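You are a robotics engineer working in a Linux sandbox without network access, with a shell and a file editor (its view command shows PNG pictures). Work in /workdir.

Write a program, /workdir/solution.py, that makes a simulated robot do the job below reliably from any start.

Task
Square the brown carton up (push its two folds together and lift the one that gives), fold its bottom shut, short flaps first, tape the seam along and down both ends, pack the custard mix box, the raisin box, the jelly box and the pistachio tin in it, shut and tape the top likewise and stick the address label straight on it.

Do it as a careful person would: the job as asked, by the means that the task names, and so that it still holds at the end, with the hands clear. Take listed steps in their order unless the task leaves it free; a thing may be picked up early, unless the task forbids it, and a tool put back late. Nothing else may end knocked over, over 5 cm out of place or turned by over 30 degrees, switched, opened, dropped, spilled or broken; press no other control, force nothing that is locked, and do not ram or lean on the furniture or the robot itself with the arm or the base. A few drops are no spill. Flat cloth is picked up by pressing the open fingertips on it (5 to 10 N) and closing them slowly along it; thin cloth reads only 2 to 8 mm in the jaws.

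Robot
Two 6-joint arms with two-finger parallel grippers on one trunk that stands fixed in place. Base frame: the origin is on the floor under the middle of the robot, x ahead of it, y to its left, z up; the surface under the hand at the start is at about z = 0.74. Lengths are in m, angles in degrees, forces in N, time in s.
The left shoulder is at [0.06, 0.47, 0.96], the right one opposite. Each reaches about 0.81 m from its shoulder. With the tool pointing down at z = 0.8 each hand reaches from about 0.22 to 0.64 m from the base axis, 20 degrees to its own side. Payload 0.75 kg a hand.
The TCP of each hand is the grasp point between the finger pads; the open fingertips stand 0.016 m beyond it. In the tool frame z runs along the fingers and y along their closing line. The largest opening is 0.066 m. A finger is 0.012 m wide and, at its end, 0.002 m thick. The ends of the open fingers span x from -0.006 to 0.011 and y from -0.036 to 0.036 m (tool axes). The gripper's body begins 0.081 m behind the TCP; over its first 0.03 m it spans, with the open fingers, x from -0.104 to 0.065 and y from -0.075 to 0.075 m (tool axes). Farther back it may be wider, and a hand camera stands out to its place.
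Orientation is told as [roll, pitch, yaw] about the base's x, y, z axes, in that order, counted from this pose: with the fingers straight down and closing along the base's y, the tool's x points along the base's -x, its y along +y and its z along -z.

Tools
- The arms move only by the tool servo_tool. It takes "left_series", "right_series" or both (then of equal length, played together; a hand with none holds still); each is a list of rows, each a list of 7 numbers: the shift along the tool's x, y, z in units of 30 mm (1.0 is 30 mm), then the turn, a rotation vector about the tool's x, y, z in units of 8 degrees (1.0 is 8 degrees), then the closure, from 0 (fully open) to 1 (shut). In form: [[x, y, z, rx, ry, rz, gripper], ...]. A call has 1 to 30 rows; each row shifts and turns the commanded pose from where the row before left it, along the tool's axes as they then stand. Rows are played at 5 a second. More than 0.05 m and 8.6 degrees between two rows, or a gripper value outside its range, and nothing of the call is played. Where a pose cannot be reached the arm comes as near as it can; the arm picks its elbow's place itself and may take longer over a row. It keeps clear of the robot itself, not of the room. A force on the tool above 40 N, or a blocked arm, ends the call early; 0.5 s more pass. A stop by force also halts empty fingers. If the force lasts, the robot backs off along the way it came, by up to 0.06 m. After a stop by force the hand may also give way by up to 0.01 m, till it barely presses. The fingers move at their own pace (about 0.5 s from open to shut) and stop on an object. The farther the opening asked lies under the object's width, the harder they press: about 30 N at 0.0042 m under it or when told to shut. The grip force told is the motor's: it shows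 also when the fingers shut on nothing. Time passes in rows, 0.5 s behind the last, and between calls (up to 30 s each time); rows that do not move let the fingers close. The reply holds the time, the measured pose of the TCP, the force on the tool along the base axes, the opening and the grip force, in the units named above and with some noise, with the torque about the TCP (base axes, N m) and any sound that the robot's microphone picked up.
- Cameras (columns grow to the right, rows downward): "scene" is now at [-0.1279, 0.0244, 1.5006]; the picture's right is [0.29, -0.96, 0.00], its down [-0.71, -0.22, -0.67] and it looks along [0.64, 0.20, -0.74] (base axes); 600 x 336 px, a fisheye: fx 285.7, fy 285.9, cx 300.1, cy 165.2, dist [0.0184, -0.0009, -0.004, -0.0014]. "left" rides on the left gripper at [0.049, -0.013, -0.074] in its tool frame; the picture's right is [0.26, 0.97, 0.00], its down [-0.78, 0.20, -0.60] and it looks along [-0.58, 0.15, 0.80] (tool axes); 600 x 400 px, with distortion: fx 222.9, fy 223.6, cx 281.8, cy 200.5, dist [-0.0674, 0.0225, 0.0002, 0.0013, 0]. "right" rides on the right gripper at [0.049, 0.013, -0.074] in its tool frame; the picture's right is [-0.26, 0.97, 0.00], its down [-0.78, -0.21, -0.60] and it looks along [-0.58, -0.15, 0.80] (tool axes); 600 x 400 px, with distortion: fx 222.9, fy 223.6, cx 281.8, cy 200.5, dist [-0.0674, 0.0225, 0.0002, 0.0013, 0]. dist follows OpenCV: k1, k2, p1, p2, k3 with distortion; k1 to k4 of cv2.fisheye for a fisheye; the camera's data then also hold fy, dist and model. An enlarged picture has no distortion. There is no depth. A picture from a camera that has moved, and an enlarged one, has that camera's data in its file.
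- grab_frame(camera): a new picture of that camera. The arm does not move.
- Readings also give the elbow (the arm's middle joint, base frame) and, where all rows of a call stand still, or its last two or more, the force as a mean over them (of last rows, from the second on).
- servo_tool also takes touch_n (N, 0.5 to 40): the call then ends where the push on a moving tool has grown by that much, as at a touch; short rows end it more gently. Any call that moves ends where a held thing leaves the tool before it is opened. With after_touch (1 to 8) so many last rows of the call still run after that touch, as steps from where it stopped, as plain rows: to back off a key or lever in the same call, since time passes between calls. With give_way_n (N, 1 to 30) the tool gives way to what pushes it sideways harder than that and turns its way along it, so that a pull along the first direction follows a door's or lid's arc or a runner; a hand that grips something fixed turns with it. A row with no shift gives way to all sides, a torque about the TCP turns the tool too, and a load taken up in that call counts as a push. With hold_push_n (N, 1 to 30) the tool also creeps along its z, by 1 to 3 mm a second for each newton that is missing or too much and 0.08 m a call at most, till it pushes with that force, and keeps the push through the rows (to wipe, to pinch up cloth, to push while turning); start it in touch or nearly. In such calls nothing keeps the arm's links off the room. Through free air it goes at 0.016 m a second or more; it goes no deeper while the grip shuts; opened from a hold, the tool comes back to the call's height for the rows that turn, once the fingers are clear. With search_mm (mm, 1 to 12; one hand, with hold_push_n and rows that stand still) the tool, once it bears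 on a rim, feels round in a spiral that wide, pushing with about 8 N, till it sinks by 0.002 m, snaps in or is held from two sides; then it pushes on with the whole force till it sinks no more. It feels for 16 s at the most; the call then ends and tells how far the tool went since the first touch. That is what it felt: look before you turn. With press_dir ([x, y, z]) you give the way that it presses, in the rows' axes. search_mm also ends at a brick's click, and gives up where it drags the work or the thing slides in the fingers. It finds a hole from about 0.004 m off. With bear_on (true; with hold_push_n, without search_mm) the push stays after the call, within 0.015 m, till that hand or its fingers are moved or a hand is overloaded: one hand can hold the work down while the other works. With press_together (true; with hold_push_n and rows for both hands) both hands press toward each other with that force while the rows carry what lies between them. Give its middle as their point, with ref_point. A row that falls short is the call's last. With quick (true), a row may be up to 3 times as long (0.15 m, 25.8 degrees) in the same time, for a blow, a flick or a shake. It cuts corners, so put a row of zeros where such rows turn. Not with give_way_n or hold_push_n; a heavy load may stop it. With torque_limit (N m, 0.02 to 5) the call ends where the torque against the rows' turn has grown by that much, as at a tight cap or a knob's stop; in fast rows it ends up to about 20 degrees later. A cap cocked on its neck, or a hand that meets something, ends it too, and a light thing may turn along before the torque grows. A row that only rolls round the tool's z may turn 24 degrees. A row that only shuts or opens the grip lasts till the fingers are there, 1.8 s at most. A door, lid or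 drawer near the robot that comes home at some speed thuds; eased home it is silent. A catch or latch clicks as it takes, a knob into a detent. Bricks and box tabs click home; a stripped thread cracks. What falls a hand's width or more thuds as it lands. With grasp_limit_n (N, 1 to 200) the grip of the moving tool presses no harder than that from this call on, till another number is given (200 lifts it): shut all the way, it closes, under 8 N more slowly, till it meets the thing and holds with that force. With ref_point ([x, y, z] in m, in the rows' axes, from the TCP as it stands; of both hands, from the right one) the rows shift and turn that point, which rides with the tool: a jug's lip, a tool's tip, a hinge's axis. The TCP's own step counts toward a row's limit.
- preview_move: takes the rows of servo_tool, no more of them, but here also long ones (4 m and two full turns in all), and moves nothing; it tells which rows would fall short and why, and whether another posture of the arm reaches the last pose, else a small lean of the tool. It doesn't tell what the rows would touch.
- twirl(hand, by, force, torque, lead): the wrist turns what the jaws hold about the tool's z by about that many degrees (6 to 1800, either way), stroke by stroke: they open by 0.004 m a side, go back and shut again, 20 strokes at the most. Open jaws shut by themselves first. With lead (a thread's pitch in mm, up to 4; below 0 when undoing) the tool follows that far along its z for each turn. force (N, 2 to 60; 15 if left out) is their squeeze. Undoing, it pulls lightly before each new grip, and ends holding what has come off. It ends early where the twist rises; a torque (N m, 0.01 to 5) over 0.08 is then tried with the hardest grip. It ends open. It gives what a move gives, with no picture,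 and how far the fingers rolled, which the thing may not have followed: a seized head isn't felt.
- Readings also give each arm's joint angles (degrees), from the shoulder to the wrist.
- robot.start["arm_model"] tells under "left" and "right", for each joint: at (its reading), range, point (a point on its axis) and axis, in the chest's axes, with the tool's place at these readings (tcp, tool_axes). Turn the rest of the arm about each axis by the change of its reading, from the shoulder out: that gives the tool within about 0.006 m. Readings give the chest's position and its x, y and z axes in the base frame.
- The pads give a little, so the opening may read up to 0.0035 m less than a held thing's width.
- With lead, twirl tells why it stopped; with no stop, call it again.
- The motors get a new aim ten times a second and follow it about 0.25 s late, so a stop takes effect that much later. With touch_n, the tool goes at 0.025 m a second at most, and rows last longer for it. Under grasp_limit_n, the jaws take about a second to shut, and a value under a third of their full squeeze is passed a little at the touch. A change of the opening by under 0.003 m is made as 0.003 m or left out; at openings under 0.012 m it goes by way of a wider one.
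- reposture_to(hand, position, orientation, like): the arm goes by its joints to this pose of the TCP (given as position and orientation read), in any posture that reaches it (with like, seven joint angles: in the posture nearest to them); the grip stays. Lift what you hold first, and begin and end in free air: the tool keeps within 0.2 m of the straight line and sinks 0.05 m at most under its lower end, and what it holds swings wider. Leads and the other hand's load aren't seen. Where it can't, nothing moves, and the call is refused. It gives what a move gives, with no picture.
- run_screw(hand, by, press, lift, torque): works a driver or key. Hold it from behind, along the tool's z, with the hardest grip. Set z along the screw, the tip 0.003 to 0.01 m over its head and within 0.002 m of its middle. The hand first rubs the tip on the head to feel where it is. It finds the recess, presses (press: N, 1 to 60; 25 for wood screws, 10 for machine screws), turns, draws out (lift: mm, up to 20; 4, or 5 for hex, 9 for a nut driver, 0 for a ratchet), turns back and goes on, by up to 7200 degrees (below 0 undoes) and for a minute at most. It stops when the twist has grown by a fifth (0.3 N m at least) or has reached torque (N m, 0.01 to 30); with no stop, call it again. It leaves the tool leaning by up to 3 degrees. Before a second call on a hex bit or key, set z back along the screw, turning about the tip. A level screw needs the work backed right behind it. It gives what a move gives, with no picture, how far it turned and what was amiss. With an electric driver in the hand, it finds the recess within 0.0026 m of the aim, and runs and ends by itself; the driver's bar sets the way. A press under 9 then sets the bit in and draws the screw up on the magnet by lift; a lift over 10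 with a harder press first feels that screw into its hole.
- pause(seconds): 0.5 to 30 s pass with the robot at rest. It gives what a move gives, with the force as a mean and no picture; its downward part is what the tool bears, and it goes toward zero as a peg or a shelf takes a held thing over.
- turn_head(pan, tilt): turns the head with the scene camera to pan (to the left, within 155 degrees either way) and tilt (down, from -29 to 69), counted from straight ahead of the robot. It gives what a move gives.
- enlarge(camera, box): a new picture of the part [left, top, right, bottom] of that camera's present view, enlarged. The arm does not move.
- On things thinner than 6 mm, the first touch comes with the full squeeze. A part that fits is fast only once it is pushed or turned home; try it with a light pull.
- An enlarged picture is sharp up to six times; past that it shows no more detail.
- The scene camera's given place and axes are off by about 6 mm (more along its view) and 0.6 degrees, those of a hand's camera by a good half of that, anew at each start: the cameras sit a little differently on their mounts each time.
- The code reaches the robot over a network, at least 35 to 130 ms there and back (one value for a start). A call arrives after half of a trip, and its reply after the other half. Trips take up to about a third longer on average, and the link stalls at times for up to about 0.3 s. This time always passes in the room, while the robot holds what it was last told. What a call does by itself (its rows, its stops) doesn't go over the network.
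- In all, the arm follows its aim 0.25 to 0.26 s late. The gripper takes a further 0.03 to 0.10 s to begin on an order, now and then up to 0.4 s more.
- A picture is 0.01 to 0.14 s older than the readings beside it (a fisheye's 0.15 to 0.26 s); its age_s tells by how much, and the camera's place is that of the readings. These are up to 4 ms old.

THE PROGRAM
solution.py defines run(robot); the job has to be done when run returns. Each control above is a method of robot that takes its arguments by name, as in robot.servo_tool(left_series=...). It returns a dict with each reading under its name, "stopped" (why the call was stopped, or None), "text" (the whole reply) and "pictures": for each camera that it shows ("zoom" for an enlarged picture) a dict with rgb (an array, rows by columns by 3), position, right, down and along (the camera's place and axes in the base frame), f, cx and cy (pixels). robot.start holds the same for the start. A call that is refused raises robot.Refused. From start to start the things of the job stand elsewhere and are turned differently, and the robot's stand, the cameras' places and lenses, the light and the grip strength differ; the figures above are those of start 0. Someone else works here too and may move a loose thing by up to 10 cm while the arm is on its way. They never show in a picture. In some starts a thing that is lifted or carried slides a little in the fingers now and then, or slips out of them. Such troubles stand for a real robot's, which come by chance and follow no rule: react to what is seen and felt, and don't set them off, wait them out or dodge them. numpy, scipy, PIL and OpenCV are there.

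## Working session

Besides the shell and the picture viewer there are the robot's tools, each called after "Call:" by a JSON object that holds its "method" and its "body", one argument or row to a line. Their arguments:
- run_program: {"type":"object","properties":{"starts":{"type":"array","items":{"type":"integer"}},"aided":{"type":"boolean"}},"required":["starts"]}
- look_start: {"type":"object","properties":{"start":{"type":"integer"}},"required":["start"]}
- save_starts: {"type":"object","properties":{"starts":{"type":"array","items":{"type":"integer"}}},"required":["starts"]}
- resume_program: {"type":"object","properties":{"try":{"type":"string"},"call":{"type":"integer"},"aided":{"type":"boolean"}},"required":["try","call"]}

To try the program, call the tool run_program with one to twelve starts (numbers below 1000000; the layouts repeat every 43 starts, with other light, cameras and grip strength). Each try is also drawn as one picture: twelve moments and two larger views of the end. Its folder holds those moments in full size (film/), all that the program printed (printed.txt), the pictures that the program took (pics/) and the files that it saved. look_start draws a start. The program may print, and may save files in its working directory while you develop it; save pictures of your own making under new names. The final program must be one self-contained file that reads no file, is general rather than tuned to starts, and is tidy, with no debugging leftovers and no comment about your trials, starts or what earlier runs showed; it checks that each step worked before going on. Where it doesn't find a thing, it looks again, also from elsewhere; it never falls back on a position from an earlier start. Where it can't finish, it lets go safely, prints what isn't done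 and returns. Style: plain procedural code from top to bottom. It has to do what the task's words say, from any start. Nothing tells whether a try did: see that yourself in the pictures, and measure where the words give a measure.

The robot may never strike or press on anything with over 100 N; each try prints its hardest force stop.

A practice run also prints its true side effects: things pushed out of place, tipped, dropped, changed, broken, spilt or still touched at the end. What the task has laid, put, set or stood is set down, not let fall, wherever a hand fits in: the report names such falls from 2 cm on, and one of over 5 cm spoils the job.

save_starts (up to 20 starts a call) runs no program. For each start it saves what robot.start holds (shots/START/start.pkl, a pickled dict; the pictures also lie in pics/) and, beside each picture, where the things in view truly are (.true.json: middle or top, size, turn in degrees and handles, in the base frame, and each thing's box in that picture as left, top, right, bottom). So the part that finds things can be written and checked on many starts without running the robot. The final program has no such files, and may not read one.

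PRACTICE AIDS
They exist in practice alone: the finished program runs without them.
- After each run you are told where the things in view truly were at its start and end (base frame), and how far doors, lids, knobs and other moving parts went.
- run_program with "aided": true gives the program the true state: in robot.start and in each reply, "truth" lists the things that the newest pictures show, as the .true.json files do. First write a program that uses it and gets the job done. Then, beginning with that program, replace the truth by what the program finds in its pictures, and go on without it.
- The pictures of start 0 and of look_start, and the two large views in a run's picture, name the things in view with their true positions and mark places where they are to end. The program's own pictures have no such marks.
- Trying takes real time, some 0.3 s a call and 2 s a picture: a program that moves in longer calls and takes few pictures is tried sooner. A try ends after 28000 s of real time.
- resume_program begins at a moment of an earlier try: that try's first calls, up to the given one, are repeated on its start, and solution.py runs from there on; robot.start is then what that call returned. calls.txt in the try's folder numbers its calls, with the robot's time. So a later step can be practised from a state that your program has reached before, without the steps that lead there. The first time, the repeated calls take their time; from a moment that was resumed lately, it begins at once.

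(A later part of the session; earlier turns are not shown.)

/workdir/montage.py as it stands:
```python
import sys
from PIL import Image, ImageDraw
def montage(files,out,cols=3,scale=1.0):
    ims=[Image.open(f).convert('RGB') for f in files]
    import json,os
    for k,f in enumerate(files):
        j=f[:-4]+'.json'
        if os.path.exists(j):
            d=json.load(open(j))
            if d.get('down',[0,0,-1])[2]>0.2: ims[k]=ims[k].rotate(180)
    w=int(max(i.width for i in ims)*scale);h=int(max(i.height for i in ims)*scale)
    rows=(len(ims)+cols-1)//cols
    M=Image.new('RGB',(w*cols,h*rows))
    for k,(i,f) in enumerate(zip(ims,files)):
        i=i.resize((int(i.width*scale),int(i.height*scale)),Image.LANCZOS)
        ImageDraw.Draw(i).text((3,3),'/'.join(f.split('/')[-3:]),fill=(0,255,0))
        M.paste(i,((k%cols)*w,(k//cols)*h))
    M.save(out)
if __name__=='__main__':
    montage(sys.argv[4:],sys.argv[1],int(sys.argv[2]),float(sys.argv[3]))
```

```bash
cd /workdir && cat s/30_carton.py && cat dbg.py tail.py b.py l.sh m.sh
```

```text
# ---------------------------------------------------------------- the carton

LENGTH, WIDTH, WALL, FLAP = 0.21, 0.15, 0.106, 0.075


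def leaning(towards, degrees, x):
    """Tool axes with the fingers down and the hand leaning towards a level direction."""
    return tool_axes(-Z * cos(degrees) - towards * sin(degrees), x)


def square_up(right_fold, along):
    """Pushes the two folds together, lifts the right one and bends the tube past square."""
    ahead = np.cross(along, Z)
    left_fold = right_fold + along * (LENGTH + WIDTH)

    def left_at(point, tilt=22):
        return point, leaning(along, tilt, -ahead)

    def right_at(point, tilt=35):
        return point, leaning(-along, tilt, -ahead)

    arms['left']['grip'] = arms['right']['grip'] = 1.0
    swing(left_at(left_fold + along * 0.012 + Z * 0.15), right_at(right_fold - along * 0.012 + Z * 0.15))
    move(left_at(left_fold + along * 0.012 + Z * 0.02), right_at(right_fold - along * 0.012 + Z * 0.02))
    low = {'left': left_at(left_fold + along * 0.003 + Z * 0.002), 'right': right_at(right_fold + Z * 0.008)}
    move(left_at(low['left'][0] + along * 0.009), right_at(low['right'][0] - along * 0.012), speed=0.008)
    for force in (3, 15):
        move(**low, speed=0.004, wait=2, push={'left': -along * force, 'right': along * force}, free=False)
    for angle, force, shift, left_tilt, right_tilt in (
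            (9, 15, 0, 22, 35), (20, 12, 0, 22, 35), (30, 9, 0.02, 22, 40), (45, 6, 0.05, 22, 45),
            (60, 4, 0.08, 30, 50), (75, 3, 0.11, 44, 50), (90, 3, 0.12, 46, 40), (98, 3, 0.12, 46, 30)):
        foot = left_fold - along * shift
        fold = foot - along * (LENGTH + WIDTH * cos(angle)) + Z * (0.006 + WIDTH * sin(angle))
        move(left_at(foot + along * 0.002 + Z * 0.002, left_tilt), right_at(fold, right_tilt), speed=0.008,
             push={'left': -along * force, 'right': unit(foot - fold) * force}, free=False)
    corner = foot - along * LENGTH + Z * 0.004

    def lean_on(angle, force):
        move(right=right_at(corner + WIDTH * (Z * sin(angle) - along * cos(angle)), 15), speed=0.01,
             push={'right': unit(along * 0.25 - Z) * force}, free=False)

    lean_on(100, 8)
    move(left=[shifted('left', along * 0.06 + Z * 0.08), left_at(foot + along * 0.2 + Z * 0.25)], speed=0.02)
    for angle in (110, 122, 134):
        lean_on(angle, 5)
    pause(10)
    for angle in (120, 105, 97):
        lean_on(angle, 1)
    move(right=shifted('right', Z * 0.03), speed=0.008)
    move(right=shifted('right', Z * 0.1))


def stand_up(hinge, along, goal, goal_along, depth):
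    """Takes the lying tube by its upper near flap and stands it on its far end, `depth` from that hinge."""
    turn = wrap(heading(goal_along) - heading(along))
    ahead = np.cross(along, Z)
    first_edge = vec(*(hinge + ahead * depth)[:2], TABLE)
    last_edge = goal - np.cross(goal_along, Z) * WIDTH / 2

    def grasp(angle, lift, back=0.0):
        side = rot(Z, turn * min(1, angle / 60)) @ along
        tube = rot(side, angle) @ np.column_stack([np.cross(side, Z), side, Z])
        edge = last_edge + (first_edge - last_edge) * cos(angle)
        fingers = rot(side, max(12, angle + 2)) @ np.cross(side, Z)
        return edge + tube @ vec(-depth, 0, WIDTH + 0.005) + Z * lift - fingers * (0.019 + back), tool_axes(fingers, -side)

    arms['right']['grip'] = 0.0
    swing(right=grasp(0, 0.1, 0.095))
    move(right=grasp(0, 0, 0.095), speed=0.02)
    move(right=grasp(0, 0), speed=0.015)
    jaws(right=1)
    brief(f'pinch {read_gap("right")}')
    move(right=[grasp(angle, lift) for angle, lift in (
        (10, 0), (20, 0.005), (30, 0.01), (40, 0.012), (50, 0.012), (60, 0.012), (70, 0.012), (80, 0.01), (90, 0.006))],
        speed=0.015, turn=5)
    move(right=grasp(90, -0.002), speed=0.004, free=False)
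    jaws(right=0)
    move(right=shifted('right', Z * 0.09), speed=0.02)


def box_point(box, u, v, z):
    """A point by its place along the seam, across it and over the rim."""
    return box['centre'] + box['along'] * u + np.cross(box['along'], Z) * v + Z * (box['rim'] + z)


def fold_short_flaps(box):
    """Folds both short flaps in at once, and leaves the open right hand on the two of them."""
    along = box['along']
    ahead = np.cross(along, Z)
    aside = rot(Z, 4) @ along

    def left(angle, radius, v=0.0, out=0.0):
        u = LENGTH / 2 + 0.005 * cos(angle) - radius * sin(angle) + out
        return box_point(box, u, v, radius * cos(angle) - 0.002), leaning(aside, 55, -aside)

    def right(angle, v=0.0, out=0.0, radius=0.068):
        u = 0.033 - LENGTH / 2 - 0.003 * cos(angle) + (radius + 0.003) * sin(angle) - out
        return box_point(box, u, v, radius * cos(angle) - 0.002), tool_axes(-Z, -ahead)

    arms['left']['grip'], arms['right']['grip'] = 1.0, 0.0
    swing(left(0, 0.13, out=0.03), right(0, out=0.025, radius=0.13))
    move(left(0, 0.06, out=0.02), right(0, out=0.02, radius=0.064), speed=0.015)
    settle(*HANDS)
    for left_angle, radius, right_angle, v in ((0, 0.06, 0, 0), (20, 0.06, 20, 0), (45, 0.056, 40, 0), (70, 0.05, 55, 0.015),
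                                               (97, 0.045, 70, 0.03), (97, 0.045, 94, 0.03)):
        force = 3.0 * (left_angle > 0)
        move(left(left_angle, radius, -v), right(right_angle, v), speed=0.006, free=False,
             push={'left': (-along * cos(left_angle) - Z * sin(left_angle)) * force * 1.2,
                   'right': (along * cos(right_angle) - Z * sin(right_angle)) * force})
        brief(f'{left_angle} {fl()}')
    move(left=[shifted('left', along * 0.01 + Z * 0.03), shifted('left', along * 0.09 + Z * 0.06)], speed=0.015)
    brief(fl())


def fold_long_flaps(box):
    """Turns the near flap over the short ones, folds the far one and leaves the open right hand on the seam."""
    along = box['along']
    ahead = np.cross(along, Z)

    def pinch(angle, back=0.0):
        up = Z * cos(angle) + ahead * sin(angle)
        fingers = -up * cos(75) - along * sin(75)
        return box_point(box, 0.064, -WIDTH / 2 - 0.002, 0) + up * 0.046 - fingers * back, tool_axes(fingers, -up)

    def astride(z):
        return box_point(box, -0.005, 0, z), leaning(-along, 15, along)

    def far(angle, radius, lean, out=0.0):
        tip = box_point(box, -0.005, WIDTH / 2 + 0.004 - radius * sin(angle) + out, radius * cos(angle) + 0.002 * sin(angle))
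        return tip - (ahead * cos(lean) - Z * sin(lean)) * 0.033, rot(along, lean) @ astride(0)[1]

    arms['left']['grip'] = 0.0
    swing(left=pinch(0, 0.08), flipped=['left'])
    move(left=pinch(0), speed=0.015)
    jaws(left=1)
    brief(f'pinch {read_gap("left")} {fl()}')
    move(left=[pinch(angle) for angle in (15, 30, 45, 56)], turn=4, free=False)
    brief(f'{fl()}')
    move(right=[shifted('right', Z * 0.11), far(0, 0.1, 0, 0.02), far(0, 0.06, 15, 0.02)], speed=0.02)
    brief(fl())
    for angle, radius, lean in ((0, 0.06, 15), (15, 0.062, 15), (30, 0.062, 15), (42, 0.062, 15), (52, 0.057, 8)):
        force = (-ahead * cos(angle) - Z * sin(angle)) * 6.2 * (angle > 0)
        move(arms['left']['aim'], far(angle, radius, lean), speed=0.006, free=False,
             push={'left': -force * vec(1, 1, 0) - Z * 6, 'right': force - Z * 2 * (angle > 0)})
        LAST.clear(); brief(f'{angle} {fl()}')
    move(arms['left']['aim'], astride(0.034), speed=0.006, free=False, push={'right': -Z * 8 - ahead * 3, 'left': ahead * 2})
    LAST.clear(); brief(fl())
    jaws(left=0.65)
    move(left=pinch(52, 0.1), speed=0.015)
    brief(fl())
    move(right=astride(0.002), speed=0.006, free=False, push={'right': -Z * 16})
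    brief(fl())


def take_over_seam(box):
    """The open left hand holds both long flaps down, and the right one lets go."""
    def astride(z, out=0.0):
        return box_point(box, 0.07 + out, 0, z), leaning(box['along'], 42, box['along'])

    arms['left']['grip'] = 0.0
    swing(left=astride(0.06, 0.06))
    move(left=astride(0.02), speed=0.02)
    move(left=astride(0.003), speed=0.006, free=False, push={'left': -Z * 14})
    move(right=shifted('right', Z * 0.01), speed=0.005, free=False)
    move(right=shifted('right', Z * 0.06 - box['along'] * 0.04), speed=0.02)


def slide(box, goal, goal_along):
    """Slides the standing carton between the open hands, each astride one of two opposite corners."""
    turn = wrap(heading(goal_along) - heading(box['along']))
    height = box['rim'] - 0.035

    def hands(share, out=0.0, up=0.0, force=0.0):
        along = rot(Z, turn * share) @ box['along']
        middle = box['centre'] + (goal - box['centre']) * share + Z * (height + up)
        corner = along * 0.11 + np.cross(along, Z) * 0.077
        way = rot(Z, -45) @ along
        tips = corner + way * (out - 0.033)
        return {'left': (middle + tips + along * up, leaning(way, 55, way)),
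                'right': (middle - tips, leaning(-way, 17, -way)),
                'push': {'left': -unit(corner) * force, 'right': unit(corner) * force}}

    arms['left']['grip'] = arms['right']['grip'] = 0.0
    swing(**hands(0, 0.045, 0.07))
    move(**hands(0, 0.045), speed=0.02)
    move(**hands(0, force=3), speed=0.008, free=False)
    for share in (0.25, 0.5, 0.75, 1):
        move(**hands(share, force=3), speed=0.01, turn=3, free=False, wait=int(share))
        brief(fl())
    move(**hands(1, 0.045), speed=0.012, free=False)
    move(**hands(1, 0.045, 0.07))


def tip_over(box):
    """Lays the carton on its far wall: the left hand presses its foot down, the right one leads its near top edge."""
    along = box['along']
    ahead = np.cross(along, Z)
    foot = box['centre'] + ahead * 0.077

    def astride(angle, back=0.0):
        skew = 30 + angle * 0.38
        tips = ahead * (0.033 * cos(skew) - 0.154) + Z * (0.185 - 0.033 * sin(skew)) - along * 0.015
        lean = rot(along, angle - skew)
        return foot + rot(along, angle) @ tips + lean @ Z * (0.002 + back), lean @ leaning(-along, 50, along)

    def press(angle, up=0.0):
        tip = along * 0.025 - ahead * 0.018 + Z * (0.185 + up)
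        return foot + rot(along, angle) @ tip, leaning(along, 45, along)

    arms['left']['grip'], arms['right']['grip'] = 0.85, 0.0
    swing(press(0, 0.05), astride(0, 0.07))
    move(press(0, 0.015), astride(0, 0.01), speed=0.01)
    move(left=press(0), speed=0.005, free=False, push={'left': -Z * 6})
    for a in (6, 12, 18, 24):
        move(press(a), astride(a), speed=0.006, free=False, wait=0, push={'left': rot(along, a) @ -Z * (6 - a / 8)})
        brief(f"{a} tilt={T('back wall')['axis']} {T('inside')['top']}")
    move(left=[press(24, 0.03), shifted('left', along * 0.15 + Z * 0.08 - ahead * 0.06)], speed=0.02)
    for a in range(30,91,10):
        move(right=astride(a), speed=0.01, turn=4, free=False, wait=0); brief(f"{a} tilt={T('back wall')['axis']} {T('inside')['top']}")
    move(right=shifted('right', Z * 0.05 + ahead * 0.01), speed=0.01)
    move(right=shifted('right', Z * 0.04 - ahead * 0.12))


def spread_flaps(box):
    """Bends both long flaps outwards, so that a hand fits between them."""
    along = box['along']
    ahead = np.cross(along, Z)

    def hands(angle, inside=0.0, up=0.0, force=0.0):
        v, z = WIDTH / 2 - 0.004 + 0.06 * sin(angle) - inside, 0.06 * cos(angle) + 0.003 * sin(angle) + up
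        return {'left': (box_point(box, 0.066 + up, v, z), leaning(along, 43, along)),
                'right': (box_point(box, 0.06, -v, z), leaning(-along, 20, along)),
                'push': {hand: (ahead * SIDE[hand] * cos(angle) - Z * sin(angle)) * force for hand in HANDS}}

    arms['left']['grip'] = arms['right']['grip'] = 1.0
    swing(**hands(0, 0.02, 0.06))
    move(**hands(0, 0.02), speed=0.015)
    for angle in (0, 20, 40, 58):
        move(**hands(angle, force=3 * (angle > 0)), speed=0.008, free=False)
        brief(f'{angle} {fl("top")}')
    pause(8)
    move(**hands(25, 0.02), speed=0.01, free=False)
    move(**hands(25, 0.02, 0.08))
    brief(fl('top'))

# ======== debugging layer
import pickle, traceback, copy
np.set_printoptions(precision=4, suppress=True, linewidth=220)
_log=open('log.txt','w'); _dat=open('dat.pkl','wb'); TR={}; CALL=[0]
def print(*a):
    _log.write(' '.join(str(x) for x in a)+'\n'); _log.flush()
class Spy:
    def __init__(s,r): s.r=r; s.start=r.start; s.Refused=r.Refused; s.take(r.start)
    def take(s,r):
        if 'truth' in r: TR.update({t['name']:t for t in r['truth']})
    def __getattr__(s,n):
        def f(**k):
            dump()
            r=getattr(s.r,n)(**k); CALL[0]+=1; s.take(r)
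            short=[(a,b) for a,b in r.items() if 'out of reach' in a]
            if short: print('SHORT',CALL[0],short)
            if r.get('stopped'): print('STOP',CALL[0],r['stopped'][:110])
            std=('right joints','left joints','time_s','left_','right_','chest','head','pictures','text','truth','stopped','taken')
            o={a:b for a,b in r.items() if not a.startswith(std+('stops so far',))}
            if o and n!='enlarge': print('   R',CALL[0],str(o)[:200])
            return r
        return f
def dump():
    if 'reply' in state:
        keep={k:v for k,v in state.items() if k not in('robot','reply') and not k.startswith('pic')}
        pickle.dump((CALL[0],copy.deepcopy(arms),{k:v for k,v in state['reply'].items() if k not in('pictures','text','arm_model')},dict(TR),keep),_dat); _dat.flush()
LAST={}
def ints(v): return ','.join(str(int(round(x))) for x in v)
def brief(tag=''):
    s=f'[{CALL[0]}] {tag}'
    for h in HANDS:
        p,R=read_pose(h); c=arms[h]['aim']
        if np.linalg.norm(LAST.get(h,0)-c[0])>1e-4: s+=f' |{h[0]} '+ints((p-Z*TABLE)*1000)+' e'+ints((p-c[0])*1000)+' F'+ints(read_force(h))
        LAST[h]=c[0]
    print(s)
def T(n=''): return TR['brown carton'+(' '+n if n else '')]
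def has(n): return 'brown carton '+n in TR
def wall():
    for n,t in TR.items():
        if 'wall' in n: return t['now'] if 'back' not in n else round(180-t['now'],1)
def fl(w='bottom'):
    return ' '.join(f"{n[0]}={T(n+f' {w} flap')['now']:.0f}" for n in('left','right','front','back') if has(n+f' {w} flap'))+f" w={wall()} c={ints(vec(*T('inside')['top'])*1000)} {T('inside')['yaw']:.0f}"
def truebox():
    t=T('inside'); u=vec(-cos(t['yaw']),-sin(t['yaw']),0); u*=np.sign(u[1]); c=vec(*t['top']); c[2]=TABLE
    return c+u*(-.075*cos(wall())),u,np.cross(u,Z)
def tr(*names):
    for n,t in TR.items():
        if not names or any(x in n for x in names): print('   T',{k:v for k,v in t.items() if k not in('box','shut_open','moves')})
def shot(point,half=70,cam='scene'):
    p=grab(cam); return enlarge(p,point,half/p['f']*np.linalg.norm(point-p['position']))
def restore():
    if 'SAVED' in globals():
        a,k,t=pickle.loads(bytes.fromhex(SAVED)); [arms[h].update(a[h]) for h in a]; state.update(k)
        for n,v in t.items(): TR.setdefault(n,v)
def tbox(rim):
    c,u,_=truebox(); return dict(centre=c,along=u,rim=rim)

def run(robot):
    robot=Spy(robot)
    try:
        wake_up(robot); restore(); main()
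    except Exception: print(traceback.format_exc()[-800:])
    dump()
    if not state.get('keep'): robot.r.turn_head(pan=150,tilt=-20)
#!/usr/bin/env python3
"""b.py EXPERIMENT [RUN CALL]: build solution.py; CALL counts as in the log of that run; prints the resume arguments"""
import sys,glob,pickle,os,re
def rundir(n): return glob.glob(f'/workdir/runs/{int(n):03d}_*')[0]
def load(n):
    f=open(rundir(n)+'/dat.pkl','rb'); o=[]
    while True:
        try: o.append(pickle.load(f))
        except EOFError: return o
def offset(n):
    m=re.search(r'^BASE=(\d+)',open(rundir(n)+'/solution.py').read(),re.M); return int(m.group(1)) if m else 0
def sources(): return ''.join(open(f).read()+'\n\n' for f in sorted(glob.glob('/workdir/s/*.py')))
if __name__=='__main__':
    src=sources()+open('dbg.py').read()
    for f in sys.argv[1].split(','): src+=open('x/'+f+'.py').read()
    if len(sys.argv)>2:
        assert int(sys.argv[3])<=load(sys.argv[2])[-1][0], 'beyond the end'
        d=[x for x in load(sys.argv[2]) if x[0]<=int(sys.argv[3])][-1]; base=offset(sys.argv[2])+int(sys.argv[3])
        src+=f"\nBASE={base}\nSAVED='{pickle.dumps((d[1],d[4],d[3])).hex()}'\n"; pickle.dump(d,open('/tmp/from.pkl','wb'))
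        print('resume',os.path.basename(rundir(sys.argv[2])),base)
    elif os.path.exists('/tmp/from.pkl'): os.remove('/tmp/from.pkl')
    src+=open('tail.py').read(); compile(src,'s','exec'); open('solution.py','w').write(src)
#!/bin/bash
R=$(ls -d runs/* | sort -V | tail -1); cat $R/log.txt
#!/bin/bash
# m.sh pattern cols scale [skip] [run]
R=${5:-$(ls -d runs/* | sort -V | tail -1)}
rm -f v/m.png
python3 montage.py v/m.png ${2:-3} ${3:-0.7} $(for p in $1; do ls $R/pics/*$p.png; done | sort | tail -n +$((${4:-0}+1)))
```

```bash
cd /workdir && cat x/g.py x/p.py x/a.py && cat dl.py ortho.py cal.py vz.py dry.py
```

```text
ROLLER=vec(.1415,-.0505,0)
def gunpose(hint):
    t=TR['red tape gun']; c=vec(*t['centre']); d=unit(c-vec(*t['handles'][0])); best=None
    for a in np.arange(0,360,.5):
        n=rot(d,a)@unit(np.cross(d,X+Y*.1)); gx=rot(n,-10.3)@d
        e=abs(np.degrees(np.arccos(np.clip(n[2],-1,1)))-t['tilt'])+2*(1-n@hint)+abs(wrap(heading(gx)-t['yaw'],180))*.02
        if best is None or e<best[0]: best=(e,np.column_stack([gx,np.cross(n,gx),n]))
    return c,best[1]
def ingrip():
    P,R=read_pose('right'); c,M=gunpose(R@state['gunR'][2])
    return M.T@(P-c-M@ROLLER),M.T@R
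def gun_at(roller,t,phi):
    gx=-Z*cos(phi)-t*sin(phi); gz=-np.cross(t,Z); M=np.column_stack([gx,np.cross(gz,gx),gz])
    return roller+M@state['gunP'],M@state['gunR']
def gun_note(tag):
    P,R=ingrip(); d=rotvec(R@state['gunR'].T); c,M=gunpose(read_pose('right')[1]@state['gunR'][2])
    brief(f"{tag} roller={ints((c+M@ROLLER-Z*TABLE)*1000)} dP={ints((P-state['gunP'])*1000)} dR={ints(d)} gap={read_gap('right')} {fl()}")
def cam_pose(hand,point,frm,dist,up=Z):
    """pose whose camera looks at point from direction frm"""
    s=-SIDE[hand]; cam=vec(.049,.013*s,-.074-TIP); look=vec(-.58,-.15*s,.8); frm=unit(frm)
    A=tool_axes(look,X); R=tool_axes(-frm,up)@A.T
    return point+frm*dist-R@cam,R
def look_wall(box):
    move(right=shifted('right',Z*.02),speed=.01); brief('lifted')
    P,R=arms['right']['aim']; move(right=(vec(.42,-.38,1.14),rot(Z,-10)@R)); brief('away')
    shot(box_point(box,0,0,0),60); q=shot(box_point(box,-.105,0,-.02),90,'right')
def calib():
    state['gunP'],state['gunR']=ingrip(); arms['right']['point']=-state['gunR'].T@state['gunP']
def go(u,z,phi,F=0*Z,v=.006,**k):
    box=state['box']; move(right=gun_at(box_point(box,u,0,z),box['along'],phi),speed=v,free=k.get('free',False),push={'right':F})
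def pick(b=4):
    g=TR['red tape gun']; gx=vec(cos(g['yaw']),sin(g['yaw']),0); gy=np.cross(Z,gx); c=vec(*g['centre'])
    P=c-gx*.04-gy*.017-Z*.019
    for d in (0,3,-3,6,-6,9,-9,12,-12):
        R=rot(Z,d)@tool_axes(-Z*cos(b)+gx*sin(b),gx); Q=[solve('right',(P+o,R)) for o in(0*Z,-R[:,2]*.1,Z*.2)]
        if all(allowed(q) and q[5]*Q[0][5]>0 for q in Q): break
    state['gun_place']=(P,R)
    M=np.column_stack([gx,gy,Z]); state['gunR']=M.T@R; state['gunP']=M.T@(P-c)-ROLLER
    arms['right']['grip']=0.
    swing(right=(P-R[:,2]*.1,R)); settle('right'); move(right=(P,R),speed=.015); jaws(right=1); grab('scene'); gun_note('grip')
    move(right=(P+Z*.02,R),speed=.005); move(right=(P+Z*.2,R),speed=.02); grab('scene'); gun_note('lift')
def note2(tag):
    box=state['box']; c,M=gunpose(read_pose('right')[1]@state['gunR'][2]); o=c+M@ROLLER-box_point(box,0,0,0)
    P,R=ingrip(); d=rotvec(R@state['gunR'].T); t=box['along']; e=read_pose('right')[0]-arms['right']['aim'][0]
    print(f"[{CALL[0]}] {tag} uvz={ints(vec(o@t,o@np.cross(t,Z),o[2])*1000)} e={ints(vec(e@t,e@np.cross(t,Z),e[2])*1000)} dP={ints((P-state['gunP'])*1000)} dR={ints(d)} c={ints(vec(*T('inside')['top'][:2])*1000)} {T('inside')['yaw']}")
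def tape():
    box=state['box']; t=box['along']; ahead=np.cross(t,Z)
    if 'DRY' in globals(): state['gunR']=rot(Y,-47)@state['gunR']
    else: calib()
    P,R=arms['right']['aim']; move(right=(vec(.38,-.47,TABLE+.33),R))
    swing(right=gun_at(box_point(box,-.2,0,.02),t,-20),turn=8); grab('scene'); note2('hang')
    if 'DRY' not in globals(): calib()
    go(-.14,-.046,-35,v=.02,free=True); settle('right'); note2('before')
    for z,f in ((-.046,3),(-.046,6),(-.025,6),(0,6)): go(-.122,z,-35,t*f,v=.005); note2(f'{z} {f}')
    go(-.118,.016,-30,t*4); note2('edge'); go(-.112,.028,-22,t*1); go(-.096,.026,-15); note2('over'); go(-.096,.015,-10,-Z*8); note2('top')
    for u,f in ((-.07,-5),(-.03,0)): go(u,.015,f,-Z*8+t*1); note2(f'{u}')
    w=rot(Z,-38)@t
    def hold(z,out=0): return box_point(box,.06,.06,z)+w*out,leaning(w,62,w)@rot(Z,-110)
    move(left=shifted('left',Z*.012),speed=.004,free=False); arms['left']['grip']=1.
    move(left=[hold(.03,.03),hold(.015)],speed=.015); move(left=hold(.003),speed=.005,free=False,push={'left':-Z*20})
    for u,f in((.02,20),(.06,35),(.096,48)): go(u,.015,f,-Z*8+t*1); note2(f'{u}')
    go(.11,.017,52,-Z*2); note2('end'); go(.127,.012,52); go(.127,-.002,52); note2('edge')
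    for z,f in ((-.002,3),(-.002,6),(-.025,6),(-.046,6)): go(.122,z,52,-t*f,v=.004); note2(f'{z} {f}')
    shot(box_point(box,0,0,0),90)
def put_back():
    P,R=state['gun_place']; R=rot(Z,8)@R; gx=unit(R[:,0]*vec(1,1,0)); gy=np.cross(Z,gx); nose=P+gx*.19; nose[2]=TABLE
    swing(right=(vec(.38,-.47,TABLE+.33),R),turn=8)
    def at(a,z=0): return nose+rot(gy,a)@(P-nose)+Z*z,R
    move(right=at(50,.03)); move(right=[at(a) for a in(50,40,30,20,10,0)],speed=.01,free=False); grab('scene'); print(TR['red tape gun'])
    jaws(right=0); move(right=shifted('right',Z*.15)); grab('scene'); print(TR['red tape gun'])
def quarter(c,t,h,goal,gt,sign=1,F=8,tilt=42):
    """grasp at height h over c; turn by 90 about t"""
    dh=wrap(heading(gt)-heading(t))
    def hands(k,lift=0,out=0):
        tt=rot(Z,dh*k)@t; G=c+Z*h+(goal-c-Z*h)*k+Z*lift; M=rot(tt,sign*(90*k-45))
        return dict(left=(G+tt*(.111+out),M@leaning(tt,tilt,tt)),right=(G-tt*(.111+out),M@leaning(-tt,tilt,tt))),tt
    arms['left']['grip']=arms['right']['grip']=0.
    swing(**hands(0,.06,.06)[0]); move(**hands(0,0,.015)[0],speed=.02); settle(*HANDS); brief('near '+fl())
    for f in(2,F): move(**hands(0)[0],speed=.005,free=False,push={'left':-t*f,'right':t*f}); brief(fl())
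    for k,lift in((0,.012),(.2,.035),(.4,.045),(.6,.045),(.8,.035),(1,.012),(1,-.002)):
        H,tt=hands(k,lift); move(**H,speed=.01,turn=4,free=False,wait=0,push={'left':-tt*F,'right':tt*F}); brief(f"{k} {T('inside')['top']}")
    move(**hands(1,0,.02)[0],speed=.006,free=False); move(**hands(1,.08,.06)[0],speed=.02); grab('scene'); tr('carton')
GOODS={'custard mix box':(.095,.052,.042),'pistachio tin':(.055,.055,.043),'jelly box':(.078,.05,.028),'raisin box':(.072,.046,.03)}
def item(n):
    t=TR[n]; return vec(*t['centre'])+Z*GOODS[n][2]/2, vec(cos(t['yaw']),sin(t['yaw']),0)
def best(hand,*options):
    def margin(p):
        q=solve(hand,p); return -1 if q is None else min((q-JOINT_LOW).min(),(JOINT_HIGH-q).min(),60)-abs(q[5])/100
    return max(options,key=margin)
def take(hand,n,P,R):
    arms[hand]['grip']=0.
    swing(**{hand:(P+Z*.07,R)}); settle(hand); grab(hand); move(**{hand:(P,R)},speed=.012); jaws(**{hand:1},grasp_limit_n=10); 
    brief(f"take {n} gap={read_gap(hand)} f={state['reply'][hand+'_finger_force']} {TR[n]['centre']}")
    move(**{hand:(P+Z*.06,R)},speed=.012); arms[hand]['load']=vec([.05,.03,.035],[-.05,.03,.035],[.05,-.03,.035],[-.05,-.03,.035]); grab('scene'); brief(f"up gap={read_gap(hand)} {TR[n]['centre']} {TR[n]['tilt']}")
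def give(hand,n,P,R,up=.06,c=0.):
    swing(**{hand:(P+Z*up,R)}); settle(hand); move(**{hand:(P+Z*.02,R)},speed=.015); move(**{hand:(P,R)},speed=.006,free=False); brief(f"down {TR[n]['centre']} {fl('top')}")
    jaws(**{hand:c}); arms[hand]['load']=np.zeros((1,3)); move(**{hand:(P+Z*up,R)},speed=.015); grab('scene'); brief(f"left {TR[n]['centre']} {TR[n]['yaw']} {TR[n]['tilt']}")
def pack(n,u,base):
    L,W,H=GOODS[n]; D=.016; top,a=item(n); spot=vec(.29,-.035,TABLE+H)
    if 'tin' in n: a=X
    P,R=best('left',*[(top-Z*D,tool_axes(-Z,a*s)) for s in(1,-1)]); take('left',n,P,R)
    P,R=best('left',*[(spot-Z*D,tool_axes(-Z,X*s)) for s in(1,-1)]); give('left',n,P,R); swing(left=(vec(.3,.25,1.),DOWN)); grab('scene')
    top,a=item(n) if 'DRY' not in globals() else (spot,X)
    if 'tin' in n: a=X
    box=tbox(.11); t=box['along']*np.sign(u)
    P,R=best('right',*[(top-Z*D,tool_axes(-Z,a*s)) for s in(1,-1)]); take('right',n,P,R)
    state['box']=None
    give('right',n,box_point(box,u,0,-.11+.008+base+H-D+.005),tool_axes(-Z,t),up=.2-base)
def main():
    box=tbox(.11); g=box['centre']; state['heap']=(g,.17,.19)
    spread_flaps(box); pack('custard mix box',-.04,0); pack('pistachio tin',.04,0); pack('jelly box',-.04,.042); pack('raisin box',.04,.043); swing(right=(vec(.35,-.4,1.05),DOWN)); shot(g+Z*.1,70)
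import sys; sys.path.insert(0,'/workdir')
import b as B, pickle, glob, json, os
exec(B.sources())
np.set_printoptions(precision=4, suppress=True, linewidth=200)
def loadf(path):
    f=open(path,'rb'); o=[]
    while True:
        try: o.append(pickle.load(f))
        except EOFError: return o
from dl import *
import json
from PIL import Image
def pic(path):
    d=json.load(open(path.replace('.png','.json'))); d={k:(np.array(v,float) if isinstance(v,list) and k in('position','right','down','along','dist') else v) for k,v in d.items()}
    d['rgb']=np.array(Image.open(path).convert('RGB')); return d
def ortho(p,o,ex,ey,xr,yr,res=0.0004,grid=0.02):
    xs=np.arange(xr[0],xr[1],res); ys=np.arange(yr[1],yr[0],-res); A,B=np.meshgrid(xs,ys)
    uv=project(p,o+A[...,None]*ex+B[...,None]*ey).astype(np.float32)
    im=cv2.remap(p['rgb'],uv[...,0],uv[...,1],cv2.INTER_LINEAR)
    if grid:
        ov=im.copy()
        for x in np.arange(np.ceil(xr[0]/grid),xr[1]/grid)*grid:
            c=int((x-xr[0])/res); cv2.line(ov,(c,0),(c,len(ys)),(0,255,255),1); cv2.putText(im,str(int(round(x*1000))),(c+2,12),0,.35,(0,0,255))
        for y in np.arange(np.ceil(yr[0]/grid),yr[1]/grid)*grid:
            c=int((yr[1]-y)/res); cv2.line(ov,(0,c),(len(xs),c),(0,255,255),1); cv2.putText(im,str(int(round(y*1000))),(2,c-2),0,.35,(0,0,255))
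        im=(im*.7+ov*.3).astype(np.uint8)
    return im
def save(im,name='v/m.png'): Image.fromarray(im).save('/workdir/'+name)
from ortho import *
USE=('custard mix box','raisin box','jelly box','pistachio tin','address label')
def corners(t):
    s=vec(*t['size'])/2; g=np.array([(a,b,c) for a in(-1,1) for b in(-1,1) for c in(-1,1)])*s
    if 'tin' in t['name']: g=np.array([(cos(a),sin(a),c) for a in range(0,360,10) for c in(-1,1)])*s
    return vec(*t['centre'])+g@rot(Z,t['yaw']).T
def moved(p,x):
    R=Rotation.from_rotvec(np.radians(x[3:])).as_matrix(); q=dict(p); q['position']=p['position']+x[:3]/1000
    for k in('right','down','along'): q[k]=R@p[k]
    return q
def fitcam(p,things):
    T=[t for t in things if t['name'] in USE and t.get('box') and 'size' in t and not t.get('tilt')]
    C=[corners(t) for t in T]; Bx=np.array([t['box'] for t in T],float)
    if len(T)<3: return None
    h,w=p['rgb'].shape[:2]; ok=(Bx>-15)&(Bx<vec(w,h,w,h)+15)
    def res(x):
        q=moved(p,x); P=[project(q,c) for c in C]
        return ((np.array([(*a.min(0),*a.max(0)) for a in P])-Bx)*ok).ravel()
    r=optimize.least_squares(res,np.zeros(6),loss='soft_l1',f_scale=.7,diff_step=None,x_scale=[3,3,3,1,1,1])
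    return r.x,np.median(np.abs(r.fun[ok.ravel()])),ok.sum(),np.sqrt(np.diag(np.linalg.inv(r.jac.T@r.jac+1e-6*np.eye(6))))*.4
if __name__=='__main__':
  for n in range(20):
    st=pickle.load(open(f'shots/{n}/start.pkl','rb'))
    for c in('left','right'):
        p=pic(f'shots/{n}/pics/000_{c}.png'); f=fitcam(p,json.load(open(f'shots/{n}/pics/000_{c}.true.json'))['things'])
        if not f or f[2]<16: continue
        s=''
        if c!='scene':
            R=Rotation.from_euler('xyz',st[c+'_orientation'],degrees=True).as_matrix()@DOWN; tip=vec(*st[c+'_position'])+R[:,2]*TIP
            s=f" tip {(f[0][:3]+1000*np.cross(np.radians(f[0][3:]),tip-p['position'])).round(0)} q {np.delete(st[c+'_joint angles'],2).round(0)}"
        print(n,c[0],f[0].round(1),round(f[1],2),f[2],'sd',f[3][[0,3]].round(1),s)
from cal import *
COL={'custard mix box':'yellow','raisin box':'purple','jelly box':'red','pistachio tin':'green'}
def tshape(things,carton=True):
    S=[]
    for t in things:
        if t['name'] in COL:
            top=vec(*t['centre'])+Z*t['size'][2]/2
            S.append((COL[t['name']],drum(top,Z,.0275,.043) if 'tin' in t['name'] else block(top,vec(cos(t['yaw']),sin(t['yaw']),0),t['size'])))
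        if t['name']=='brown carton' and carton:
            a=-vec(cos(t['yaw']),sin(t['yaw']),0); S.append(('brown',block(vec(*t['centre'][:2],.75)-a*.075,a,(.364,.264,.01))))
    return S
def draw(p,shape,reach=.004,scale=1,crop=0):
    im=cv2.resize(p['rgb'],None,fx=scale,fy=scale,interpolation=cv2.INTER_CUBIC)
    f,n=contour(p,shape,3)
    if not f: return im
    P=project(p,contour_points(shape,f))
    for u,v in (P+.5)*scale-.5: cv2.circle(im,(int(round(u)),int(round(v))),0,(0,255,255),-1)
    for u,v in (match_edges(p,shape,reach)[2]+.5)*scale-.5: cv2.circle(im,(int(round(u)),int(round(v))),0,(0,0,255),-1)
    if crop:
        c=((P.min(0)+P.max(0))/2*scale).astype(int); im=np.pad(im,((crop,crop),(crop,crop),(0,0)))[c[1]+crop//2:c[1]+crop*3//2,c[0]+crop//2:c[0]+crop*3//2]
    return im
def sheet(ims,cols,name='v/m.png'):
    h=max(i.shape[0] for i in ims); w=max(i.shape[1] for i in ims); ims=[np.pad(i,((0,h-i.shape[0]),(0,w-i.shape[1]),(0,0))) for i in ims]
    ims+=[ims[0]*0]*(-len(ims)%cols); save(np.vstack([np.hstack(ims[i:i+cols]) for i in range(0,len(ims),cols)]),name)
"""dry.py [truthRUN N]: run solution.py on an ideal robot from /tmp/from.pkl or start 19"""
import sys,os,pickle,builtins,traceback,json,glob,numpy as np
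import b as B
if os.path.exists('/tmp/from.pkl'): d=pickle.load(open('/tmp/from.pkl','rb')); st,tr=d[2],dict(d[3]); sent={h:d[1][h]['sent'] for h in d[1]}
else:
    st=pickle.load(open('/workdir/shots/19/start.pkl','rb')); tr={t['name']:t for t in json.load(open('/workdir/shots/19/pics/000_scene.true.json'))['things']}; sent=None
if len(sys.argv)>2: tr.update([x for x in B.load(sys.argv[1]) if x[0]<=int(sys.argv[2])][-1][3])
src=open('/workdir/solution.py').read().replace("open('log.txt','w')","open('/tmp/dry.log','w')").replace("open('dat.pkl','wb')","open('/dev/null','wb')")
L={'DRY':1}; exec(src,L); globals().update({k:L[k] for k in 'vec solve chain Rotation HANDS rot X Y Z DOWN TIP'.split()})
L['JOINT_LAG']*=0
BOX={'rail':((-.022,-.075,-.141),(.022,.075,-.097)),'mount':((-.106,-.025,-.166),(0,.025,-.097)),'cam':((0,-.012,-.116),(.066,.012,-.086)),'motor':((-.03,-.03,-.246),(.03,.03,-.141)),'fing':((-.02,-.04,-.097),(.02,.04,-.056))}
GR={n:np.stack(np.meshgrid(*[np.linspace(x,y,max(2,int((y-x)/.02)+1)) for x,y in zip(a,b)]),-1).reshape(-1,3) for n,(a,b) in BOX.items()}
A=np.radians(np.arange(0,360,20)); GUN=np.array([(x,y,z) for z in(-.029,0,.029) for x,y in [(-.105+.055*np.cos(a),.058+.055*np.sin(a)) for a in A]+[(.012*np.cos(a),.012*np.sin(a)) for a in A[::3]]+[(-x,.033+d) for x in np.arange(.16,.3,.02) for d in(-.012,.012)]+[(-x,-.012+x*.19) for x in np.arange(.02,.16,.02)]])
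GR['tip']=np.array([(0,0,-z) for z in(0,.02,.04)])
def cloud(h,q):
    (p,R),_,pt=chain(h,q); P=[];N=[]
    for n,g in GR.items():
        g=g+(vec(0,-.013 if h=='left' else .013,0) if n=='cam' else 0); P.append(p+g@R.T); N+=[n]*len(g)
    for k in np.linspace(0,1,8):
        for o in np.vstack([np.eye(3),-np.eye(3)])*.03: P.append([pt[2]+(pt[3]-pt[2])*k+o]); N.append('arm')
    if h=='right' and 'gunP' in L['state'] and L['arms'][h]['grip']>.9:
        g=(GUN-L['state']['gunP'])@L['state']['gunR']; P.append(p+g@R.T); N+=['gun']*len(g)
    return np.vstack(P),N
class Mock:
    Refused=KeyError
    def __init__(s):
        s.r=dict(st); s.r['truth']=list(tr.values()); s.r['stopped']=None; s.r['text']=''; s.start=dict(s.r); s.n=0
        s.q={h:np.delete(st[h+'_joint angles'],2) for h in HANDS}
        s.P={h:(vec(*st[h+'_position']),Rotation.from_euler('xyz',st[h+'_orientation'],degrees=True).as_matrix()@DOWN) for h in HANDS}
        if sent: s.P={h:(p-R[:,2]*TIP,R) for h,(p,R) in sent.items()}
    def out(s):
        s.n+=1
        for h in HANDS:
            s.r[h+'_position']=list(s.P[h][0]); s.r[h+'_orientation']=list(Rotation.from_matrix(s.P[h][1]@DOWN).as_euler('xyz',degrees=True)); s.r[h+'_joint angles']=list(np.insert(s.q[h],2,0)); s.r[h+'_force']=[0,0,0]
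            s.r[h+'_finger_gap']=.004 if L['arms'][h]['grip']>.9 else .066
        pic=dict(rgb=np.zeros((336,600,3),np.uint8),position=vec(-.13,0,1.5),right=-Y,down=vec(-.8,0,-.6),along=vec(.6,0,-.8),f=285,cx=300,cy=165)
        return {**s.r,'pictures':{k:pic for k in('scene','left','right','zoom')}}
    def servo_tool(s,left_series=None,right_series=None,**kw):
        S={h:x for h,x in(('left',left_series),('right',right_series)) if x}; gap=(9,);low={h:(9,) for h in HANDS}; w={h:999 for h in HANDS}; jump=0; plat=''; near=(9,)
        for i in range(len(next(iter(S.values())))):
            for h,x in S.items():
                r=x[i]; p,R=s.P[h]; assert np.linalg.norm(r[:3])*.03<=.05 and np.linalg.norm(r[3:6])*8<=8.6,r
                p,R=s.P[h]=(p+R@vec(*r[:3])*.03,R@Rotation.from_rotvec(np.radians(vec(*r[3:6])*8)).as_matrix()); q=solve(h,(p+R[:,2]*TIP,R),s.q[h]); jump=max(jump,np.abs(q-s.q[h]).max()); s.q[h]=q; w[h]=min(w[h],abs(q[4]))
            C={h:cloud(h,s.q[h]) for h in HANDS}
            D=np.linalg.norm(C['left'][0][:,None]-C['right'][0][None],axis=2); a,b=np.unravel_index(D.argmin(),D.shape)
            gap=min(gap,(round(D[a,b],3),C['left'][1][a],C['right'][1][b]))
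            for h in S:
                k=C[h][0][:,2].argmin(); low[h]=min(low[h],(round(C[h][0][k,2]-.74,3),C[h][1][k]))
                bx=L['state'].get('box')
                if bx:
                    o=C[h][0]-bx['centre']; dd=np.maximum.reduce([abs(o@bx['along'])-.11,abs(o@np.cross(bx['along'],Z))-.078,o[:,2]-bx['rim']-.004]); dd[[n in('tip','fing') for n in C[h][1]]]=9; k=dd.argmin(); near=min(near,(round(dd[k],3),h,C[h][1][k]))
                if not(h=='right' and 'gun' in C[h][1]):
                    o=C[h][0]; m=(abs(o[:,1]+.45)<.08)&(abs(o[:,0]-.47)<.16)&(o[:,2]<.81)
                    if m.any(): plat+=' ONGUN' if 'ONGUN' not in plat else ''
                if ((C[h][0][:,0]<.195)&(C[h][0][:,2]<.845)).any(): plat=f' PLATFORM {h}'
        m=plat
        if near[0]<(-.024 if near[-1]=='gun' else .012): m+=f' BOX{near}'
        if gap[0]<.025: m+=f' GAP{gap}'
        for h in S:
            if low[h][0]<(.03 if low[h][1] not in('tip','fing') else 0): m+=f' LOW {h}{low[h]}'
            if w[h]<12: m+=f' SING {h} {w[h]:.0f}'
        if jump>15: m+=f' JUMP {jump:.0f}'
        if m or V: builtins.print(s.n+1,{h[0]:' '.join(str(int(x)) for x in s.q[h]) for h in S},m.replace('np.float64',''))
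        return s.out()
    def __getattr__(s,n): return lambda **k: s.out()
V=os.environ.get('V')
try:
    L['wake_up'](L['Spy'](Mock())); L['restore'](); L['main'](); print('dry ok')
except Exception: print(traceback.format_exc()[-500:])
```

Call:
{"method": "run_program", "body": {
  "starts": [19,16],
  "aided": true
}}

```text
start 19: the program ran to its end; ended at 94 s after 37 calls; force stops 0; side effects: none; picture: runs/065_start19/film.png
truly, at the start (base frame, m): brown carton middle [0.397, -0.025, 0.742], turned -90.0 degrees; custard mix box middle [0.288, 0.195, 0.771], turned -87.0 degrees; brown carton inside top [0.35, -0.025, 0.818], turned -90.0 degrees; raisin box middle [0.398, 0.19, 0.765], turned -87.0 degrees; jelly box middle [0.398, 0.31, 0.764], turned -3.0 degrees; pistachio tin middle [0.288, 0.32, 0.771], turned -90.0 degrees; address label middle [0.572, 0.2, 0.815], turned -90.0 degrees; brown carton left bottom flap middle [0.31, 0.005, 0.748], turned to 0.0 degrees (shut 90.0, open 0.0); brown carton front bottom flap middle [0.306, -0.025, 0.742], turned to 0.0 degrees (shut 90.0, open 0.0); brown carton left wall middle [0.397, 0.005, 0.748], turned to 2.0 degrees (shut 90.0, open 0.0); brown carton back bottom flap middle [0.306, -0.175, 0.751], turned to 0.0 degrees (shut 90.0, open 0.0); brown carton back wall middle [0.397, -0.175, 0.751], turned to 178.0 degrees (shut 90.0, open 0.0); brown carton left top flap middle [0.485, 0.005, 0.748], turned to 0.0 degrees (shut 90.0, open 0.0); brown carton front top flap middle [0.489, -0.025, 0.742], turned to 0.0 degrees (shut 90.0, open 0.0); brown carton back top flap middle [0.489, -0.175, 0.751], turned to 0.0 degrees (shut 90.0, open 0.0); goods board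 middle [0.348, 0.25, 0.745], turned -90.0 degrees
truly, at the end (base frame, m): brown carton middle [0.397, -0.025, 0.742], turned -90.0 degrees; custard mix box middle [0.288, 0.195, 0.771], turned -87.0 degrees; brown carton inside top [0.35, -0.025, 0.818], turned -90.0 degrees; raisin box middle [0.398, 0.19, 0.765], turned -87.0 degrees; jelly box middle [0.398, 0.31, 0.764], turned -3.0 degrees; pistachio tin middle [0.288, 0.32, 0.771], turned -90.0 degrees; address label middle [0.572, 0.2, 0.815], turned -90.0 degrees; red tape gun middle [0.468, -0.44, 0.769], turned 10.0 degrees; goods board middle [0.348, 0.25, 0.745], turned -90.0 degrees
truly, parts that move: brown carton left bottom flap turns from 90 (shut) to 0 (open) degrees: 0 at the start, 0 to 0 on the way, 0 at the end; brown carton front bottom flap turns from 90 (shut) to 0 (open) degrees: 0 at the start, 0 to 0 on the way, 0 at the end; brown carton left wall turns from 90 (shut) to 0 (open) degrees: 2 at the start, 2 to 2 on the way, 2 at the end; brown carton back bottom flap turns from 90 (shut) to 0 (open) degrees: 0 at the start, 0 to 0 on the way, 0 at the end; brown carton back wall turns from 90 (shut) to 0 (open) degrees: 178 at the start, 178 to 178 on the way, 178 at the end; brown carton left top flap turns from 90 (shut) to 0 (open) degrees: 0 at the start, 0 to 0 on the way, 0 at the end; brown carton front top flap turns from 90 (shut) to 0 (open) degrees: 0 at the start, 0 to 0 on the way, 0 at the end; brown carton back top flap turns from 90 (shut) to 0 (open) degrees: 0 at the start, 0 to 0 on the way, 0 at the end

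start 16: the program ran to its end; ended at 110 s after 42 calls; force stops 0; side effects: none; picture: runs/065_start16/film.png
truly, at the start (base frame, m): brown carton middle [0.391, -0.053, 0.742], turned -94.0 degrees; custard mix box middle [0.425, 0.294, 0.771], turned 86.0 degrees; brown carton inside top [0.344, -0.049, 0.818], turned -94.0 degrees; raisin box middle [0.317, 0.312, 0.765], turned 86.0 degrees; jelly box middle [0.302, 0.193, 0.764], turned 170.0 degrees; pistachio tin middle [0.41, 0.17, 0.771], turned 83.0 degrees; address label middle [0.621, 0.13, 0.815], turned -79.0 degrees; brown carton left bottom flap middle [0.306, -0.016, 0.748], turned to 0.0 degrees (shut 90.0, open 0.0); brown carton left wall middle [0.393, -0.023, 0.748], turned to 2.0 degrees (shut 90.0, open 0.0); brown carton front bottom flap middle [0.3, -0.046, 0.742], turned to 0.0 degrees (shut 90.0, open 0.0); brown carton back wall middle [0.38, -0.202, 0.751], turned to 178.0 degrees (shut 90.0, open 0.0); brown carton back bottom flap middle [0.289, -0.196, 0.751], turned to 0.0 degrees (shut 90.0, open 0.0); brown carton left top flap middle [0.48, -0.029, 0.748], turned to 0.0 degrees (shut 90.0, open 0.0); brown carton front top flap middle [0.482, -0.059, 0.742], turned to 0.0 degrees (shut 90.0, open 0.0); brown carton back top flap middle [0.471, -0.209, 0.751], turned to 0.0 degrees (shut 90.0, open 0.0); goods board middle [0.359, 0.247, 0.745], turned 83.0 degrees
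truly, at the end (base frame, m): brown carton middle [0.391, -0.053, 0.742], turned -94.0 degrees; custard mix box middle [0.425, 0.294, 0.771], turned 86.0 degrees; raisin box middle [0.317, 0.312, 0.765], turned 86.0 degrees; jelly box middle [0.302, 0.193, 0.764], turned 170.0 degrees; pistachio tin middle [0.41, 0.17, 0.771], turned 83.0 degrees; address label middle [0.621, 0.13, 0.815], turned -79.0 degrees; red tape gun middle [0.453, -0.524, 0.769], turned 6.0 degrees; goods board middle [0.359, 0.247, 0.745], turned 83.0 degrees
truly, parts that move: brown carton left bottom flap turns from 90 (shut) to 0 (open) degrees: 0 at the start, 0 to 0 on the way, 0 at the end; brown carton left wall turns from 90 (shut) to 0 (open) degrees: 2 at the start, 2 to 2 on the way, 2 at the end; brown carton front bottom flap turns from 90 (shut) to 0 (open) degrees: 0 at the start, 0 to 0 on the way, 0 at the end; brown carton back wall turns from 90 (shut) to 0 (open) degrees: 178 at the start, 178 to 178 on the way, 178 at the end; brown carton back bottom flap turns from 90 (shut) to 0 (open) degrees: 0 at the start, 0 to 0 on the way, 0 at the end; brown carton left top flap turns from 90 (shut) to 0 (open) degrees: 0 at the start, 0 to 0 on the way, 0 at the end; brown carton front top flap turns from 90 (shut) to 0 (open) degrees: 0 at the start, 0 to 0 on the way, 0 at the end; brown carton back top flap turns from 90 (shut) to 0 (open) degrees: 0 at the start, 0 to 0 on the way, 0 at the end
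```

```bash
cd /workdir && cat runs/065_start19/log.txt; ls runs/065_start19 runs/065_start19/pics | head -60; ./m.sh "_zoom _left _right" 5 0.55 2 runs/065_start19
```

```text
runs/065_start19:
cal.pkl
calls.txt
dat.pkl
film
film.png
log.txt
pics
printed.txt
solution.py

runs/065_start19/pics:
000_left.json
000_left.png
000_right.json
000_right.png
000_scene.json
000_scene.png
004_scene.json
004_scene.png
005_zoom.json
005_zoom.png
006_zoom.json
006_zoom.png
007_zoom.json
007_zoom.png
010_left.json
010_left.png
012_left.json
012_left.png
015_left.json
015_left.png
018_left.json
018_left.png
021_left.json
021_left.png
023_left.json
023_left.png
026_left.json
026_left.png
031_right.json
031_right.png
033_right.json
033_right.png
036_right.json
036_right.png
039_right.json
039_right.png
042_right.json
042_right.png
045_right.json
045_right.png
047_right.json
047_right.png
```

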